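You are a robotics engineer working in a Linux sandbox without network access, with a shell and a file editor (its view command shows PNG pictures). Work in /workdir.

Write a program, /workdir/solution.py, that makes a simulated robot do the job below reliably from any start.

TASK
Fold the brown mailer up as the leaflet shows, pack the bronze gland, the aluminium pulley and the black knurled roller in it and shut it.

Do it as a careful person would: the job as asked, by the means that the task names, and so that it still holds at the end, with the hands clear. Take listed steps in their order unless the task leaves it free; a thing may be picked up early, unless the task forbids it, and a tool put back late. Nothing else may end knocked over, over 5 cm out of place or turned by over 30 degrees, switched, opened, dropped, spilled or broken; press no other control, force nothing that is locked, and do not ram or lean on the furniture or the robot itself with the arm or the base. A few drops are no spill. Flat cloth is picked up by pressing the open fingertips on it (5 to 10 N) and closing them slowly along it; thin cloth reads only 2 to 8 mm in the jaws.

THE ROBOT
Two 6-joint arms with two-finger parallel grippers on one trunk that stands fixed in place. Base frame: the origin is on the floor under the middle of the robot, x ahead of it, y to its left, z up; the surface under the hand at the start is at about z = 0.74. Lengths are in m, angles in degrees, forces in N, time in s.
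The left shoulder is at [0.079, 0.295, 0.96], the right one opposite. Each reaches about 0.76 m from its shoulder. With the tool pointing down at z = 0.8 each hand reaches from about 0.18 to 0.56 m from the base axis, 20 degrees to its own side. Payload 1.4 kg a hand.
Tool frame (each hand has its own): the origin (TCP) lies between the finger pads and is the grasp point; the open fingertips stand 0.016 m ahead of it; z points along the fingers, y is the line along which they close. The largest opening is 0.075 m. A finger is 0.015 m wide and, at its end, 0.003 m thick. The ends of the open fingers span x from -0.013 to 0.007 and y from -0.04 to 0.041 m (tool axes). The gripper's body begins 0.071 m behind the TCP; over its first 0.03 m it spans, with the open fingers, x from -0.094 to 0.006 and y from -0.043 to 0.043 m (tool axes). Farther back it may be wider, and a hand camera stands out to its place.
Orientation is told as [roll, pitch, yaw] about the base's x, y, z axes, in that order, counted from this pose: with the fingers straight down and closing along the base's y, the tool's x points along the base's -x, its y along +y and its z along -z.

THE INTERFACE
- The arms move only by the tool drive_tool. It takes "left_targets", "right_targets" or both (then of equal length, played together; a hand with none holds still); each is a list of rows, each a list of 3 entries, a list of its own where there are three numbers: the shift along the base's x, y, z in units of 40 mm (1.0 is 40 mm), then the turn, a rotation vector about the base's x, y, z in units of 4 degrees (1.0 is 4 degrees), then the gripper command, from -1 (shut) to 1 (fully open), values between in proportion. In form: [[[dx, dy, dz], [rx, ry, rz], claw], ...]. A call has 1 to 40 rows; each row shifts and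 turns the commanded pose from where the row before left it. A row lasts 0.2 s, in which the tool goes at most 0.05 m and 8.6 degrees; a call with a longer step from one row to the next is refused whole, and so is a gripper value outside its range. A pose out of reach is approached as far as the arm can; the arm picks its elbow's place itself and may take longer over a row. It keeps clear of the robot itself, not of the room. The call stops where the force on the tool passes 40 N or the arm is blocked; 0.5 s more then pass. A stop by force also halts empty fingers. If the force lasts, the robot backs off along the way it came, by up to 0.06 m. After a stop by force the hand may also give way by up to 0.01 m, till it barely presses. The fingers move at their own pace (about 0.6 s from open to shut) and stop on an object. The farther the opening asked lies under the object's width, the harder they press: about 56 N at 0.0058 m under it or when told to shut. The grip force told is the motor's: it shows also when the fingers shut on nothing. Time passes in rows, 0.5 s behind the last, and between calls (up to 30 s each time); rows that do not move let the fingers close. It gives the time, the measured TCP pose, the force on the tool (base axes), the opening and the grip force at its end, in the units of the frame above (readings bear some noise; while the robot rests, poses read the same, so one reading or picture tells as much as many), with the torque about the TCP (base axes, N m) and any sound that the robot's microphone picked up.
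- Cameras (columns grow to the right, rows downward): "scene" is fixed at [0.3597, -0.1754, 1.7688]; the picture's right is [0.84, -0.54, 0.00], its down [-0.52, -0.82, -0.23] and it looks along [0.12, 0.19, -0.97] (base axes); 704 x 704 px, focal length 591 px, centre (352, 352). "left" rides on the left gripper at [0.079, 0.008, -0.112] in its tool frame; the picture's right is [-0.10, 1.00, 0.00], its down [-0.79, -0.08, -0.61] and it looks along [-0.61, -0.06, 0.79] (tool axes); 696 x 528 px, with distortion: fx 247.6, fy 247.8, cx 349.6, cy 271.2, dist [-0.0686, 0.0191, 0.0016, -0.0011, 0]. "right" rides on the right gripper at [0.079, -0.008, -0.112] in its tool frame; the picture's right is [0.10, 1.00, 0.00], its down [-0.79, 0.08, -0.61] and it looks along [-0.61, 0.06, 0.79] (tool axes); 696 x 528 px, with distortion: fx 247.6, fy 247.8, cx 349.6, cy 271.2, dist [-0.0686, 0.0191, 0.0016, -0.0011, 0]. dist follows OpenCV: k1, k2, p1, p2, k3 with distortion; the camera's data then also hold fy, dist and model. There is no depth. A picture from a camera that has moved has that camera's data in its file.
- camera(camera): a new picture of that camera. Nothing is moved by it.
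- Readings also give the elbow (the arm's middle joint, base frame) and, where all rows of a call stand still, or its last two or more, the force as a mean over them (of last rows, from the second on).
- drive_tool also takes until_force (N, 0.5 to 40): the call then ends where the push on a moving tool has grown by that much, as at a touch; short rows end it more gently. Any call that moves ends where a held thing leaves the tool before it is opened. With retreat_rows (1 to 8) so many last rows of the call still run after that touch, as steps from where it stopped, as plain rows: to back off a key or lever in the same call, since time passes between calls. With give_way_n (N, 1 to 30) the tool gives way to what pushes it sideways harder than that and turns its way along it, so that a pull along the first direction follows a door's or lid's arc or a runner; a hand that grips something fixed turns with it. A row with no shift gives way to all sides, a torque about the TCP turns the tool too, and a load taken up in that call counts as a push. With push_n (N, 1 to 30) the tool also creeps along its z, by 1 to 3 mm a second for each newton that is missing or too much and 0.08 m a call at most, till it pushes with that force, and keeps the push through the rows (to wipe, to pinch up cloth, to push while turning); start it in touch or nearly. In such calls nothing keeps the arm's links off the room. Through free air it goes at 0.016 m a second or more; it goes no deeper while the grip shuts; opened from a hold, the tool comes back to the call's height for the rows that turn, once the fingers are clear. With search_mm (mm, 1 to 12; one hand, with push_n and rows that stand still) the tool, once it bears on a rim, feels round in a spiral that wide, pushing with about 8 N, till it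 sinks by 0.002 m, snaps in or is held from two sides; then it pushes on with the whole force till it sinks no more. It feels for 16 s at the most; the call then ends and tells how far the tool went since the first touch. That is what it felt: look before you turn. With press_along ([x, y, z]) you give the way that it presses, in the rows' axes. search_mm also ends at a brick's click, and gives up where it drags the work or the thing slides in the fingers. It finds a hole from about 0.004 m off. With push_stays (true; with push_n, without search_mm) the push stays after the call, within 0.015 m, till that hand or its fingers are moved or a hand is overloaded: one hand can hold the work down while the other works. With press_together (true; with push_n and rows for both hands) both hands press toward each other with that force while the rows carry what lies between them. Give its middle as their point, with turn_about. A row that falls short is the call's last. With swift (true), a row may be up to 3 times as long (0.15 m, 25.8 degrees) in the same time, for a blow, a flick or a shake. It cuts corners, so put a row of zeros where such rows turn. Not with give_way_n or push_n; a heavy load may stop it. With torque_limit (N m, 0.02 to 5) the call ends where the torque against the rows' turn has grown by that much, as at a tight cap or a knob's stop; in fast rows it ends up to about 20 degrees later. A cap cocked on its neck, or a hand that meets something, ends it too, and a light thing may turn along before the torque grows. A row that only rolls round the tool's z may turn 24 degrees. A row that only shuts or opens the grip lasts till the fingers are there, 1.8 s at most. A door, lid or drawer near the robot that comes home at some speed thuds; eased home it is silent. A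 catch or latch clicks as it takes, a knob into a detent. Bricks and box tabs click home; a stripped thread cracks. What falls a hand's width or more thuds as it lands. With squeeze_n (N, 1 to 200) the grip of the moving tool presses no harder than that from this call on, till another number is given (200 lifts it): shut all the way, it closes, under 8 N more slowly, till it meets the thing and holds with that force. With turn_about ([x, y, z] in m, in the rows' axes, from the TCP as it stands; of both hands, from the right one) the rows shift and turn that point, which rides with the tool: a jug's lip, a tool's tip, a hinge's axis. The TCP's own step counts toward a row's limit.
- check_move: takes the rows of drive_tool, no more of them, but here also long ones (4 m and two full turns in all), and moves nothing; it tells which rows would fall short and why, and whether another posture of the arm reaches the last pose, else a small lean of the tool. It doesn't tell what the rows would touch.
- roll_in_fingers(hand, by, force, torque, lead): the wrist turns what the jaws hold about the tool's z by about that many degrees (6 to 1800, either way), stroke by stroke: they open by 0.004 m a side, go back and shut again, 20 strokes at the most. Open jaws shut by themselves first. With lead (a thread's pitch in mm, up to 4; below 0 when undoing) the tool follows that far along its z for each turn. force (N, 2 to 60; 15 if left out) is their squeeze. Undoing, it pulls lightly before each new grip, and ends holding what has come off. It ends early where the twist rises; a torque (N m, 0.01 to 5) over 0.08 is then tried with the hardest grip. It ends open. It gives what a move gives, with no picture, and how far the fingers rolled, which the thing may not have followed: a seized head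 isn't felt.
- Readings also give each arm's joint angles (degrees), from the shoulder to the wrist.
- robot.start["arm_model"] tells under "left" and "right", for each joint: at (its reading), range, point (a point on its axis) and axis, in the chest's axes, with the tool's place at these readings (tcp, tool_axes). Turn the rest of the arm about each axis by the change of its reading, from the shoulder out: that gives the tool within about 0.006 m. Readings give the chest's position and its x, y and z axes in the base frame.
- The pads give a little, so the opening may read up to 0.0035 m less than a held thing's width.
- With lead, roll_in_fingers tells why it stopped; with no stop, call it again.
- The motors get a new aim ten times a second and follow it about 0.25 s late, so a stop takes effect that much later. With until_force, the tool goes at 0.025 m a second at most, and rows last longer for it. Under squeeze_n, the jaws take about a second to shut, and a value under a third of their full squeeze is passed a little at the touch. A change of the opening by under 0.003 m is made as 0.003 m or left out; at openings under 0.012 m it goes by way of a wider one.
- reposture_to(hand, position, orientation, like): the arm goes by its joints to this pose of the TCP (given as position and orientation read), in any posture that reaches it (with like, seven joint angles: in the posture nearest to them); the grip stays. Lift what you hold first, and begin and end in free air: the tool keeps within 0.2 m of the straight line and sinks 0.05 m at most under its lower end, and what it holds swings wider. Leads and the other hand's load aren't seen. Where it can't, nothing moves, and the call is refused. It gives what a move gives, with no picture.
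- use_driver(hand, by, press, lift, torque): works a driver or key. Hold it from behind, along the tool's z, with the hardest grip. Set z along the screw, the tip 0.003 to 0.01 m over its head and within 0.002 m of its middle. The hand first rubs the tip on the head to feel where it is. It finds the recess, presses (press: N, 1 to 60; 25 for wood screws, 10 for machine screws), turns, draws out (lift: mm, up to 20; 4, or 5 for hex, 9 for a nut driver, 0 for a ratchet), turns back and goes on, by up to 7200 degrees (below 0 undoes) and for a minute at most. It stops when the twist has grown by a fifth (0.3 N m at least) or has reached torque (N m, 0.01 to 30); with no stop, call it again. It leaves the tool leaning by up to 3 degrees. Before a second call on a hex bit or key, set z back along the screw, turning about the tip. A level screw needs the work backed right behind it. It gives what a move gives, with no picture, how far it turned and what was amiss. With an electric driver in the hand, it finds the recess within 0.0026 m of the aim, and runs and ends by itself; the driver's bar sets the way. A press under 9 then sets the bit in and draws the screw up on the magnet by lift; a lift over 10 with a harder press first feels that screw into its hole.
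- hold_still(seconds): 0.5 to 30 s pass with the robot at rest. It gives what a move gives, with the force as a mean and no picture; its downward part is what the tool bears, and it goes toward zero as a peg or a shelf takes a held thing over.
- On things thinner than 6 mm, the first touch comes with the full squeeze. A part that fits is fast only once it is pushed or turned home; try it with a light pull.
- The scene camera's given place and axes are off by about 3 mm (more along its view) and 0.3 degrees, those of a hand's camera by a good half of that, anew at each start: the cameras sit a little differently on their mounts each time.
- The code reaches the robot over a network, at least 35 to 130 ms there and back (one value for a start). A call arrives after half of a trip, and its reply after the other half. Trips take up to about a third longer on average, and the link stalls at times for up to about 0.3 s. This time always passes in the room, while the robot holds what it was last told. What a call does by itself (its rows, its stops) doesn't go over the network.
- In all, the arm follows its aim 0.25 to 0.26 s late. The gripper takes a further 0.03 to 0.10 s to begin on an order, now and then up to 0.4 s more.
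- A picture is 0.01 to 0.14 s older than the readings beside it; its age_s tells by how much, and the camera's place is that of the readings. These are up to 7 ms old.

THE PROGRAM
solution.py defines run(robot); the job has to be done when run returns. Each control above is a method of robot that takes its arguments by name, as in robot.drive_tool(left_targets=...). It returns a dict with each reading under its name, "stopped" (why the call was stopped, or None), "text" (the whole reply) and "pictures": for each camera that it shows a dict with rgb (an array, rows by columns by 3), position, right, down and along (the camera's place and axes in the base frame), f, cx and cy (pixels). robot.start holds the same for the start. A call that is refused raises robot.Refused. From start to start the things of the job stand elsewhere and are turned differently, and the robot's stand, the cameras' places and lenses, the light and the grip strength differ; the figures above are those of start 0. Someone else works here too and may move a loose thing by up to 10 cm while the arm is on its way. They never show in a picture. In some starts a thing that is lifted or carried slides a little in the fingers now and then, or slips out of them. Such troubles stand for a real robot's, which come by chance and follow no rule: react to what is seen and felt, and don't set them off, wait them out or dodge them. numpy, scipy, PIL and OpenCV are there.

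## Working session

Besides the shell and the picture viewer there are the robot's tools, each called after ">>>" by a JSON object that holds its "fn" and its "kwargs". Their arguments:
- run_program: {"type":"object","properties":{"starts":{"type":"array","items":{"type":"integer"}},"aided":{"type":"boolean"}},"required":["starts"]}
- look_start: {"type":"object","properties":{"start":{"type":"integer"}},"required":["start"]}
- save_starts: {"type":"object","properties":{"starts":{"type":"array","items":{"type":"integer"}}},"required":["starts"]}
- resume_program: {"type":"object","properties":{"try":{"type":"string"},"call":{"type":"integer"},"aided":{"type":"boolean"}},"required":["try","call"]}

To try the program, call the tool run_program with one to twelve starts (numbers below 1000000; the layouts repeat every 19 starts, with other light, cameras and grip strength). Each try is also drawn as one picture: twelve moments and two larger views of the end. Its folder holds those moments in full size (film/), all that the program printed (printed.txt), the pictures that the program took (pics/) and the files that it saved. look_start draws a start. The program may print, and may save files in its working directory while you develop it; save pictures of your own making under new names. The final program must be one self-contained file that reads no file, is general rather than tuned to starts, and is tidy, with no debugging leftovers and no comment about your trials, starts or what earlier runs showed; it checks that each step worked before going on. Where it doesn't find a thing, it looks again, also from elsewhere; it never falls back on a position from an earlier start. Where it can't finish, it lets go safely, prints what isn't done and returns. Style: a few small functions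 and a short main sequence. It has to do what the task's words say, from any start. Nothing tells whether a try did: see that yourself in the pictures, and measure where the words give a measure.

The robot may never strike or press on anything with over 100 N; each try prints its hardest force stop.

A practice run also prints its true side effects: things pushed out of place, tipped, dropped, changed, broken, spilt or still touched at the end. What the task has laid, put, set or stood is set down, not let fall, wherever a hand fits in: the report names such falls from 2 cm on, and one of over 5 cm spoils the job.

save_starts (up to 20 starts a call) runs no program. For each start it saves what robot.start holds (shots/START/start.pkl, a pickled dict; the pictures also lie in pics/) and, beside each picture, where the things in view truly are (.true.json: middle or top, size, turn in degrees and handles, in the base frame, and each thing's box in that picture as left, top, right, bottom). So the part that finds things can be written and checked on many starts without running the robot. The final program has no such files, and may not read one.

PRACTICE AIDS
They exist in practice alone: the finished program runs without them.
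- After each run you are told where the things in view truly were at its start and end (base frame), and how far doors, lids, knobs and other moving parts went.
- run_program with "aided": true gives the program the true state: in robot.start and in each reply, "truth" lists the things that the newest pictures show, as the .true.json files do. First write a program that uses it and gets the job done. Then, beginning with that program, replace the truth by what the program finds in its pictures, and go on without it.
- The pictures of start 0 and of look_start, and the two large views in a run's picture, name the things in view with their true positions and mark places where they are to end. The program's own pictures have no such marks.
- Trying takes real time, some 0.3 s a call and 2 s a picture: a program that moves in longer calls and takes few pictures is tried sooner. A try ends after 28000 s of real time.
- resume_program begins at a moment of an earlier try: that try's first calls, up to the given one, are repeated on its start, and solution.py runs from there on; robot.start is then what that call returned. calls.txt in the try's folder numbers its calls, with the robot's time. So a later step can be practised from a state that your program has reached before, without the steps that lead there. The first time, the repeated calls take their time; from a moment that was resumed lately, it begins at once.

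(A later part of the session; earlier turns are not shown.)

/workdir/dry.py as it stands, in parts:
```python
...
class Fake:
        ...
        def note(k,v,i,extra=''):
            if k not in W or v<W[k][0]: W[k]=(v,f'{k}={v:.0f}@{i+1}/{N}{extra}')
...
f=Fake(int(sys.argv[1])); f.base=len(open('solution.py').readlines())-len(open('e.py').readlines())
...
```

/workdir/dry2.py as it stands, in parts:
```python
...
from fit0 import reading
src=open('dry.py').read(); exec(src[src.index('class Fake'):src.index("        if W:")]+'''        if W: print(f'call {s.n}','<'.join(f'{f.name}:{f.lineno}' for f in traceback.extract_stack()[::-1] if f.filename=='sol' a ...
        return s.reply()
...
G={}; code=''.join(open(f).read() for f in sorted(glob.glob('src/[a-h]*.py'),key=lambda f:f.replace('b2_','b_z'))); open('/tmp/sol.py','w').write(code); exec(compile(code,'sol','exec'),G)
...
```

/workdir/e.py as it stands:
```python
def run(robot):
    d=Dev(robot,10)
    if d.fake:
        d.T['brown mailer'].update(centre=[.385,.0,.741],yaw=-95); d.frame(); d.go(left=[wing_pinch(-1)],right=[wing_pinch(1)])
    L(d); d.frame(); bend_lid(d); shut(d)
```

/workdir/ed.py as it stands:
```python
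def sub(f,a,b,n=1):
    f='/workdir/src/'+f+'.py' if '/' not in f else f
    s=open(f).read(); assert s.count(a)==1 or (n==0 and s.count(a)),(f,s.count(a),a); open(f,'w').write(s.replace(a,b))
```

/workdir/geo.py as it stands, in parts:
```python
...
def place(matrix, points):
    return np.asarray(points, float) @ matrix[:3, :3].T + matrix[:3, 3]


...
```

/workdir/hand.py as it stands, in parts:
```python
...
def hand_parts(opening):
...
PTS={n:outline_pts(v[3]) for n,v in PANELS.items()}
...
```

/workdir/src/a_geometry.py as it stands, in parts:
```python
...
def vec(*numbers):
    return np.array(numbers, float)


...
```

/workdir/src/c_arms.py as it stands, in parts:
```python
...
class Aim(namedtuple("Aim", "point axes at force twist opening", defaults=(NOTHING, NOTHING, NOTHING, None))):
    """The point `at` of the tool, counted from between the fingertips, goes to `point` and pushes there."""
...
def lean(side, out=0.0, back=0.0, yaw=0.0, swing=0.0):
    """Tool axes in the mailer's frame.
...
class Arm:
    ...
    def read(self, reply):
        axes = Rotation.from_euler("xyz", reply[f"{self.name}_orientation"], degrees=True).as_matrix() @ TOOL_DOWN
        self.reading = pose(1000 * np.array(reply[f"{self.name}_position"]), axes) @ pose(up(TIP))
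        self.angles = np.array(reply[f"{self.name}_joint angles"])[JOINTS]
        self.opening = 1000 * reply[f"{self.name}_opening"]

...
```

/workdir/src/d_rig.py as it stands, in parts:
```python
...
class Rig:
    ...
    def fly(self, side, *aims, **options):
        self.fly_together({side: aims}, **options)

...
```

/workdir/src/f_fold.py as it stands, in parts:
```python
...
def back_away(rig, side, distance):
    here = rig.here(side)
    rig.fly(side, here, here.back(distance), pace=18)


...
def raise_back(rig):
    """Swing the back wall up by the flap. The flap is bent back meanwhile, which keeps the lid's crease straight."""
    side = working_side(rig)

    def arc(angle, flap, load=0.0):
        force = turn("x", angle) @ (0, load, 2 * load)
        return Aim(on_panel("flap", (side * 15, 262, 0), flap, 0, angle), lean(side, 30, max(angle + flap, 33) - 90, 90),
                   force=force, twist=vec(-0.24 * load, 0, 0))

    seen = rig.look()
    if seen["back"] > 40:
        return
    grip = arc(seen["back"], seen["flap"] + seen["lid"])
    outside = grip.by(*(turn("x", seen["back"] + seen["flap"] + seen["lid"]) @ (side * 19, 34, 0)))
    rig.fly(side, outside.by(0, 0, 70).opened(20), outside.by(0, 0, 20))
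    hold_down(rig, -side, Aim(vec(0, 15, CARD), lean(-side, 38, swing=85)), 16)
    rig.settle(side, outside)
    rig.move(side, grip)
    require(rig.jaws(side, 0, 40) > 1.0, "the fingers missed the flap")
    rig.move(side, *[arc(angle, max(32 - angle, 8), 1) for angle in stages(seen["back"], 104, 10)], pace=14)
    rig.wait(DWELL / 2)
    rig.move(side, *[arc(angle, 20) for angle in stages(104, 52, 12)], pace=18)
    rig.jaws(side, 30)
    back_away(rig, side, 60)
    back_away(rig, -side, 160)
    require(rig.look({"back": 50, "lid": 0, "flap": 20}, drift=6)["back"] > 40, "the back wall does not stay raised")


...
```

```bash
cd /workdir && sed -n '/class Fake/,/if W:/p' dry.py | cut -c1-240; sed -n 13,23p hand.py | cut -c1-240
```

```text
class Fake:
    class Refused(Exception): pass
    angle=60
    def __init__(s,n):
        s.start=pickle.load(open(f'/workdir/shots/{n%19}/start.pkl','rb')); s.truth=list(truth(n%19).values()); s.start['truth']=s.truth
        s.T={h:reading(s.start,h) for h in('left','right')}; s.q={h:np.array(s.start[h+'_joint angles']) for h in s.T}; s.g={h:1 for h in s.T}; s.n=0; s.t=0
    def reply(s):
        r=dict(s.start,stopped=None,text='',time=s.t)
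        for h,T in s.T.items():
            r[h+'_position']=list(T[:3,3]/1000); r[h+'_orientation']=list(Rotation.from_matrix(T[:3,:3]@TOOL_DOWN).as_euler('xyz',degrees=True)); r[h+'_joint angles']=list(s.q[h]); r[h+'_opening']=(s.g[h]+1)*.0375; r[h+'_ft_force']=[0,0,9.]
        return r
    def camera(s,camera): return s.reply()
    def hold_still(s,seconds): return s.reply()
    def drive_tool(s,left_targets=None,right_targets=None,**kw):
        rows={h:v for h,v in(('left',left_targets),('right',right_targets)) if v}; s.n+=1; W={}; N=len(list(rows.values())[0]); s.t+=N*.2+.6
        def note(k,v,i,extra=''):
            if k not in W or v<W[k][0]: W[k]=(v,f'{k}={v:.0f}@{i+1}/{N}{extra}')
        for i in range(N):
            for h,v in rows.items():
                d,r,g=v[i]; T=s.T[h]; s.T[h]=pose(T[:3,3]+40*np.array(d),turn(r,4)@T[:3,:3]); s.g[h]=g
                if np.linalg.norm(d)>1.25 or np.linalg.norm(r)>2.15: note('STEP',0,i)
                s.q[h],e=ik(h,s.T[h]@pose((0,0,TIP)),s.q[h]); lim=np.array(ARM[h]['range']); m=np.minimum(s.q[h]-lim[:,0],lim[:,1]-s.q[h])[JOINTS]
                if e>1: note(h[0]+' UNREACH',-e,i,f' J{m.argmin()+1}')
                elif m.min()<4: note(h[0]+f' J{m.argmin()+1}',m.min(),i)
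            if i%3 and i<N-1: continue
            A={}
            for h in s.T:
                A[h]={n:place(s.T[h],v) for n,v in hand_parts((s.g[h]+1)*37.5).items() if n[:2] not in('f1','f3')}; P,Ax,_=joint_axes(ARM[h],s.q[h])
                A[h].update(drum=cyl(P[5],Ax[5],34,-5,47),j4=cyl(P[4],Ax[4],34,-35,35))
                if h in rows:
                    for k,v in A[h].items():
                        v=dense(v); d=min(np.where((v[:,2]>800)&(v[:,2]<890),v[:,0]-178,99).min(),np.where((v[:,2]>890)&(abs(v[:,1])<200),v[:,0]-150,99).min())
                        if d<8: note(h[0]+' keepout',d,i,' '+k)
            for a,v in A['left'].items():
                for b,u in A['right'].items():
                    if np.linalg.norm(v.mean(0)-u.mean(0))<140:
                        d=min(sd(v,dense(u)),sd(u,dense(v)))
                        if d<8: note('hands',d,i,f' {a}-{b}')
        if W:
def hand_parts(opening):
    "convex parts in the TCP frame"
    g=opening/2; P={}
    for s in(-1,1):
        for i,(a,b) in enumerate(zip(FZ,FZ[1:])):
            P[f'f{i}{"-+"[s>0]}']=np.array([(x,s*(g+y),z) for z,x0,x1,t in(a,b) for x in(x0,x1) for y in(0,t)],float)
    P['body']=box(-94,6,-45,45,-101,-71); P['motor']=cyl((-44,0,0),(0,0,-1),29,101,200)
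    c=np.array([79,0,-112.]); al=np.array([-.61,0,.79]); dn=np.array([-.79,0,-.61])
    P['cam']=np.array([c+a*al+b*dn+[0,y,0] for a in(0,-20) for b in(-11,11) for y in(-20,20)])
    P['stick']=box(-20,75,-10,10,-126,-118)
    return P
```

```bash
cd /workdir && python3 - <<'E'
from ed import sub
s=open('dry2.py').read()
s=s.replace("src=open('dry.py').read(); exec(","""import os,functools
@functools.lru_cache(None)
def hulls(o): return {k:ConvexHull(v).equations for k,v in hand_parts(o).items()}
def card_check(s,rows,note,i):
    if not os.environ.get('CARD') or not any(f.name=='fly_together' for f in traceback.extract_stack()): return
    PP=G['panel_poses'](rig.mailer)
    for h in rows:
        I=np.linalg.inv(s.T[h]); H=hulls(round((s.g[h]+1)*37.5))
        for n,P in zip(G['PANELS'],PP):
            p=place(I@P,PTS[n][::2])
            if p[:,2].min()>30 or np.linalg.norm(p,axis=1).min()>230: continue
            d,k=min(((p@E[:,:3].T+E[:,3]).max(1).min()-1.5,k) for k,E in H.items())
            if d<float(os.environ['CARD']): note(h[0]+' '+''.join(w[0] for w in n.split()) if ' ' in n else h[0]+' '+n,d,i,' '+k)
src=open('dry.py').read().replace("            if i%3 and i<N-1: continue","            card_check(s,rows,note,i)\\n            if i%3 and i<N-1: continue"); exec(""")
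open('dry2.py','w').write(s)
sub('f_fold','''    back_away(rig, side, 60)
    back_away(rig, -side, 160)
''','''    back_away(rig, side, 60)
    back_away(rig, -side, 160)
    rig.fly(side, Aim(vec(0, 160, 235), lean(side, 20, -10, 90)), Aim(vec(0, 50, 170), lean(side, 10, -20, 90)))
''')
E
CARD=3 REAL=1 python3 dry2.py 4 2>&1 | cut -c1-210
```

```text
mailer [500, -4, 35] edge 232.0
call 35  stroke:987<slide_sideways:1006  r front=-1@1/5 f0-
call 49  end_pinch:1085<lift_flap:1099  l lid=0@1/4 f0-
call 60  back_away:1063<raise_back:1128  r floor=0@1/10 f0-
call 74  end_pinch:1085<fold_front:1151  l floor=-0@1/4 f0+  l front=2@1/4 f0+
call 88  back_away:1063<fold_front:1169  l floor=-0@1/8 f0+
call 97  hold_down:1057<fold_back:1224  r ri=2@8/8 f0-
call 103  fold_back:1228  l lw=-9@19/24 f4+  l lid=-1@19/24 f2-  l flap=3@19/24 f2-
call 104  back_away:1063<fold_back:1229  r ri=-1@1/5 f0-
call 110  fold_back_ear:1282<fold_ears:1311  l lbe=2@16/16 f1+
call 123  fold_back_ear:1285<fold_ears:1311  l back=-1@1/13 f1-  l lbe=-1@1/13 f1-  l lw=-9@1/13 body
call 143  fold_back_ear:1282<fold_ears:1311  r rbe=-5@16/16 f1+
call 222  leave_side_wall:1390<close_side:1401  r ri=-16@1/4 body
call 226  stand_by:795<close_side:1403  r ri=-2@2/11 f2+
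call 272  leave_side_wall:1390<close_side:1401  l li=-16@1/4 body
call 276  stand_by:795<close_side:1403  l li=-0@1/6 f2-
call 285  pack:1429  l lid=-3@3/3 f4+  l lw=2@1/3 f3+
call 289  pack:1435  l lid=3@1/5 f3+  l flap=2@3/5 f3+
call 299  pack:1429  l lid=-3@3/3 f4+  l rw=2@1/3 f3-
call 303  pack:1435  l lid=3@1/5 f3-  l flap=2@3/5 f3+
call 313  pack:1429  r lid=2@3/3 f3+
call 314  pack:1435  r flap=-10@3/4 body
call 315  stand_by:795<pack:1436  r flap=-9@1/8 f4-
call 328  fold_flap:1479<fold_lid_parts:1526  r flap=-8@5/14 f2+
call 346  crease_lid:1519<fold_lid_parts:1530  l lid=-2@1/7 f0+  l lw=-2@1/7 f0+  r lid=-1@1/7 f0-  r rw=-2@1/7 f0-
call 358  shut:1555  r flap=-5@1/10 f1-
call 360  shut:1559  l lid=-9@1/5 f2+  l flap=-7@1/5 f2-  l lw=3@1/5 f3+
dry ok 2 361 calls 555 s
```

```bash
cd /workdir && ls && wc -l src/*.py
```

```text
__pycache__
build.sh
c2.py
c3.py
c4.py
cal.py
dev0.py
dev1.py
dry.py
dry2.py
e.py
ed.py
film.py
fit0.py
geo.py
hand.py
ld.py
lg.sh
mk.sh
mont.py
off.py
oldset.py
pics
rect.py
res.py
rs.py
runs
shots
solution.py
src
src_bak_c11
start0
state.py
v
  197 src/a_geometry.py
   79 src/b2_room.py
  200 src/b_vision.py
  142 src/c_arms.py
  148 src/d_rig.py
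  241 src/e_prepare.py
  402 src/f_fold.py
  153 src/g_shut.py
   59 src/h_main.py
   82 src/z_dev.py
 1703 total
```

```bash
cd /workdir && cat src/a_geometry.py src/c_arms.py
```

```text
"""Fold the brown mailer, pack the three parts in it and shut it.

Lengths are in mm, angles in degrees and forces in N. The mailer's frame has its origin on the table
under the middle of the floor, X along its length, Y toward the lid and Z up. A side is LEFT or RIGHT,
of the robot and of the mailer alike.
"""
import re
from collections import namedtuple

import cv2
import numpy as np
from numpy import interp
from scipy import ndimage
from scipy.optimize import least_squares
from scipy.spatial import ConvexHull
from scipy.spatial.transform import Rotation

LEFT, RIGHT = -1, 1
SIDES = {LEFT: "left", RIGHT: "right"}
TABLE_Z = 740.0
CARD = 3.0
TIP = 16.0
TOOL_DOWN = np.diag([-1.0, 1.0, -1.0])


class Failed(Exception):
    """A step did not work and could not be put right."""


def require(condition, trouble):
    if not condition:
        raise Failed(trouble)


# ---------------------------------------------------------------- geometry

def vec(*numbers):
    return np.array(numbers, float)


def up(height):
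    return vec(0, 0, height)


def unit(vectors):
    return vectors / (np.linalg.norm(vectors, axis=-1, keepdims=True) + 1e-9)


def length(vector):
    return float(np.linalg.norm(vector))


def wrap(angle):
    return (angle + 180) % 360 - 180


def turn(axis, degrees=1.0):
    axis = np.eye(3)["xyz".index(axis)] if isinstance(axis, str) else np.asarray(axis, float)
    return cv2.Rodrigues(np.radians(axis * degrees))[0]


def turn_between(start, end):
    return Rotation.from_matrix(end[:3, :3] @ start[:3, :3].T).as_rotvec(degrees=True)


def pose(position=(0, 0, 0), axes=np.eye(3)):
    matrix = np.eye(4)
    matrix[:3, :3], matrix[:3, 3] = axes, position
    return matrix


def on_table(x, y, yaw=0.0):
    return pose((x, y, TABLE_Z), turn("z", yaw))


def place(matrix, points):
    return np.asarray(points, float) @ matrix[:3, :3].T + matrix[:3, 3]


def about(point, axes):
    return pose(np.asarray(point, float) - axes @ np.asarray(point, float), axes)


def nudged(matrix, change):
    """A pose shifted by change[:3] and turned in place by the rotation vector change[3:]."""
    return pose(matrix[:3, 3] + change[:3], turn(change[3:]) @ matrix[:3, :3])


def difference(start, end):
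    return np.r_[end[:3, 3] - start[:3, 3], turn_between(start, end)]


def solid(corners, margin=0.0):
    """The convex hull of some points as twelve planes."""
    planes = np.unique(ConvexHull(corners).equations.round(3) + 0.0, axis=0) - [0, 0, 0, margin]
    return np.resize(planes, (12, 4))


def meets(eye, points, solids, reach):
    """For each solid and point: does the ray from the eye, up to `reach` times as far as the point, meet it?"""
    height = (solids @ np.append(eye, 1))[..., None]
    slope = solids[..., :3] @ (points - eye).T + 1e-9
    crossing = -height / slope
    enter = np.where(slope < 0, crossing, 0).max(1)
    leave = np.where(slope > 0, crossing, np.inf).min(1)
    return np.maximum(enter, 0) < np.minimum(leave, reach)


# ---------------------------------------------------------------- the mailer's shape

Panel = namedtuple("Panel", "parent hinge axis outline")


def die_cut():
    """The panels by name, with their creases and outlines as they lie flat."""
    def mirrored(*half):
        return list(half) + [(-x, y) for x, y in half[::-1]]

    panels = {
        "floor": Panel(None, (0, 0), (0, 0), mirrored((98.3, -54), (98.3, 54))),
        "front": Panel("floor", (0, -54), (-1, 0), mirrored((95, -120), (95, -54))),
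        "back": Panel("floor", (0, 54), (1, 0), mirrored((95, 54), (95, 120))),
        "lid": Panel("back", (0, 120), (1, 0), mirrored((87, 120), (87, 224.5))),
        "flap": Panel("lid", (0, 224.5), (1, 0), mirrored((82.5, 224.5), (82.5, 264), (78, 277), (65, 284))),
    }
    ear = [(95, 57), (141, 57), (145, 61), (145, 102), (121, 116), (95, 118)]
    paired = {
        "outer": ("floor", [(98.3, -55), (164.3, -55), (164.3, 55), (98.3, 55)]),
        "top": ("outer", [(164.3, -51), (171, -51), (171, 51), (164.3, 51)]),
        "inner": ("top", [(171, -51), (235.5, -48.3), (235.5, 48.3), (171, 51)]),
        "back ear": ("back", ear),
        "front ear": ("front", [(x, -y) for x, y in ear[::-1]]),
        "wing": ("lid", [(87, 122), (99, 124), (110, 129), (122, 138), (133, 151), (144, 167), (144, 198), (87, 218)]),
    }
    for side, word in SIDES.items():
        for name, (parent, outline) in paired.items():
            parent = f"{word} {parent}" if parent in paired else parent
            corners = [(side * x, y) for x, y in outline][::side]
            panels[f"{word} {name}"] = Panel(parent, (side * outline[0][0], 0), (0, -side), corners)
    return panels


def lineage(name):
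    return [name] + lineage(PANELS[name].parent) if name else []


def panel_edges(spacing=4.0):
    """Points along the panels' outlines: panel number, place, outward direction, and whether on a crease."""
    rows = []
    for number, panel in enumerate(PANELS.values()):
        ring = np.array(panel.outline, float)
        for start, end in zip(ring, np.roll(ring, -1, 0)):
            outward = unit(end - start)[::-1] * [1, -1]
            count = max(1, int(np.linalg.norm(end - start) / spacing))
            for x, y in np.linspace(start, end, 2 * count + 1)[1::2]:
                beyond = (x + 0.5 * outward[0], y + 0.5 * outward[1])
                crease = any(cv2.pointPolygonTest(np.float32(p.outline), beyond, False) > 0 for p in PANELS.values())
                thumb_notch, tab = abs(x) < 14 and y < -119, abs(x) > 235 and 16 < abs(y) < 41
                if not thumb_notch and not tab:
                    rows.append((number, x, y, 0, *outward, 0, crease))
    rows = np.array(rows)
    return rows[:, 0].astype(int), rows[:, 1:4], rows[:, 4:7], rows[:, 7] > 0


PANELS = die_cut()
CREASES = list(PANELS)[1:]
CARRIES = np.array([[crease in lineage(name) for crease in CREASES] for name in PANELS])
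PANEL_SOLIDS = np.array([solid([(x, y, z * CARD / 2) for x, y in p.outline for z in (-1, 1)]) for p in PANELS.values()])
EDGE_PANEL, EDGE_POINT, EDGE_OUTWARD, EDGE_IS_CREASE = panel_edges()


def panel_poses(mailer):
    """The pose of each panel's flat coordinates. A mailer is a dict of x, y, yaw and its creases' angles."""
    poses = {None: frame_of(mailer) @ pose(up(CARD / 2))}
    for name, panel in PANELS.items():
        poses[name] = poses[panel.parent] @ about((*panel.hinge, 0), turn((*panel.axis, 0), mailer.get(name, 0)))
    return np.array([poses[name] for name in PANELS])


def on_panel(name, point, *angles):
    """A point of a panel, given as it lies flat, with the creases from there to the floor at some angles."""
    for crease, angle in zip(lineage(name), angles):
        point = place(about((*PANELS[crease].hinge, 0), turn((*PANELS[crease].axis, 0), angle)), point)
    return point + up(CARD / 2)


def outline(mailer):
    poses = panel_poses(mailer)[EDGE_PANEL]
    return (poses[:, :3, :3] @ EDGE_POINT[..., None])[..., 0] + poses[:, :3, 3]


def frame_of(mailer):
    return on_table(mailer["x"], mailer["y"], mailer["yaw"])


def flat_mailer(x=0.0, y=0.0, yaw=0.0):
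    return {"x": x, "y": y, "yaw": yaw, **dict.fromkeys(CREASES, 0.0)}


# ---------------------------------------------------------------- the arms

JOINTS = [0, 1, 3, 4, 5, 6]
JOINT_STIFFNESS = vec(80, 80, 80, 10, 10, 10)
ERROR_SPREAD = np.repeat([2.0, 10.0, 1.5, 0.2], [6, 3, 3, 3])
FULL_OPENING = 75.0
NOTHING = np.zeros(3)


class Aim(namedtuple("Aim", "point axes at force twist opening", defaults=(NOTHING, NOTHING, NOTHING, None))):
    """The point `at` of the tool, counted from between the fingertips, goes to `point` and pushes there."""

    def by(self, *shift):
        return self._replace(point=self.point + vec(*shift))

    def back(self, distance):
        return self.by(*(-distance * self.axes[:, 2]))

    def pushing(self, *force):
        return self._replace(force=vec(*force))

    def opened(self, opening):
        return self._replace(opening=opening)

    def carried(self, motion):
        return self._replace(point=place(motion, self.point), axes=motion[:3, :3] @ self.axes)


def lean(side, out=0.0, back=0.0, yaw=0.0, swing=0.0):
    """Tool axes in the mailer's frame.

    The jaws close along X at yaw 0 and along Y at yaw 90. The hand then leans out to its side and back
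    toward the robot, and swings its fingers round toward the lid.
    """
    return turn("z", -side * swing) @ turn("x", back) @ turn("y", side * out) @ turn("z", 90 + side * yaw) @ TOOL_DOWN


def block(xs, ys, zs):
    return [(x, y, z) for x in xs for y in ys for z in zs]


def link(start, end, radius):
    along = unit(end - start)
    across = unit(np.cross(along, (0.3, 0.5, 0.8)))
    corners = block((-radius, radius), (-radius, radius), (-radius, np.linalg.norm(end - start) + radius))
    return solid(place(pose(start, np.c_[across, np.cross(along, across), along]), corners))


class Arm:
    """One arm: its readings, what it was last told, and how its readings differ from the truth."""

    def __init__(self, name, start):
        model = start["arm_model"][name]
        self.name = name
        self.pivots, self.axes, self.zero = (np.array(model[key])[JOINTS] for key in ("point", "axis", "at"))
        self.tool = pose(1000 * np.array(model["tcp"]), np.array(model["tool_axes"]).T) @ pose(up(TIP))
        self.chest = pose(1000 * np.array(start["chest position"]))
        self.errors, self.sightings, self.loaded = np.zeros(15), [], False
        self.sag, self.sag_known = np.zeros(6), False
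        self.read(start)
        self.told, self.told_opening = self.reading, min(self.opening, FULL_OPENING)

    def read(self, reply):
        axes = Rotation.from_euler("xyz", reply[f"{self.name}_orientation"], degrees=True).as_matrix() @ TOOL_DOWN
        self.reading = pose(1000 * np.array(reply[f"{self.name}_position"]), axes) @ pose(up(TIP))
        self.angles = np.array(reply[f"{self.name}_joint angles"])[JOINTS]
        self.opening = 1000 * reply[f"{self.name}_opening"]

    def chain(self, angles):
        """Points on the joints' axes, the axes, and the pose of the fingertips."""
        frame, pivots, axes = self.chest, [], []
        for pivot, axis, angle in zip(1000 * self.pivots, self.axes, angles - self.zero):
            pivots.append(place(frame, pivot))
            axes.append(frame[:3, :3] @ axis)
            frame = frame @ about(pivot, turn(axis, angle))
        return np.array(pivots), np.array(axes), frame @ self.tool

    def jacobian(self, angles):
        pivots, axes, tip = self.chain(angles)
        return np.r_[np.cross(np.radians(axes), tip[:3, 3] - pivots).T, axes.T], tip

    def solve(self, target, angles):
        for _ in range(20):
            slope, tip = self.jacobian(angles)
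            miss = difference(tip, target)
            if np.abs(miss).max() < 0.2:
                break
            change = np.linalg.solve(slope.T @ slope + 1e-3 * np.eye(6), slope.T @ miss)
            angles = angles + change * min(1, 25 / np.abs(change).max())
        return angles

    def flexed(self, angles, change):
        return self.chain(angles + change)[2] @ np.linalg.inv(self.chain(angles)[2])

    def correction(self, angles, errors):
        """From read to true poses. The errors are six joint offsets, the base's shift and the camera's mount."""
        return pose(errors[6:9]) @ self.flexed(angles, errors[:6])

    def tip(self):
        return self.correction(self.angles, self.errors) @ self.reading

    def camera(self, given, angles, errors):
        return self.correction(angles, errors) @ given @ nudged(np.eye(4), errors[9:])

    def calibrate(self, given, seen, information):
        """Fit the errors to all sightings so far: camera poses as they were given and as they were seen."""
        spread = np.linalg.inv(information + 1e-4 * np.eye(6)) + np.diag(np.repeat([0.4, 0.12], 3) ** 2)
        self.sightings.append((given, self.angles, seen, np.linalg.cholesky(np.linalg.inv(spread)).T))

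        def misses(errors):
            each = [weight @ difference(self.camera(g, angles, errors), s) for g, angles, s, weight in self.sightings]
            return np.concatenate([miss / (1 + miss @ miss / 60) ** 0.25 for miss in each] + [errors / ERROR_SPREAD])

        self.errors = least_squares(misses, self.errors, x_scale=ERROR_SPREAD, ftol=1e-4).x

    def order(self, aim, frame, angles):
        """The pose to ask for so that the soft arm holds an aim, and its joint angles there."""
        target = frame @ pose(aim.point, aim.axes) @ pose(-vec(*aim.at))
        angles = self.solve(target, angles)
        force, twist = frame[:3, :3] @ aim.force, frame[:3, :3] @ aim.twist
        slope = self.jacobian(angles)[0]
        moment = np.cross(target[:3, :3] @ vec(*aim.at), force) / 1000 + twist
        give = np.degrees((np.degrees(slope[:3].T @ force) / 1000 + slope[3:].T @ moment) / JOINT_STIFFNESS)
        read_angles = angles - self.errors[:6]
        wanted = np.linalg.inv(self.correction(read_angles, self.errors)) @ target
        return nudged(self.flexed(read_angles, give) @ wanted, self.sag), angles

    def solids(self, from_outside):
        """Rough shapes of the hand and, for other cameras than its own, of the arm."""
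        gap = self.opening / 2
        parts = [block((-6, 6), (s * gap, s * (gap + 2)), [0]) + block((-90, 6), (s * gap, s * (gap + 30)), (-71, -87))
                 for s in SIDES]
        parts += [block((-95, 8), (-58, 58), (-84, -118)), block((-74, -14), (-30, 30), (-118, -216))]
        if from_outside:
            parts.append(block((-20, 100), (-14, 14), (-120, -150)))
        solids = [solid(place(self.tip(), part), 7 if from_outside else 3) for part in parts]
        if from_outside:
            pivots, axes, _ = self.chain(self.angles)
            solids += [link(pivots[i], pivots[i + 1], 42) for i in (1, 2, 3)] + [link(pivots[4], pivots[4] + 15 * axes[4], 40)]
        return solids
```

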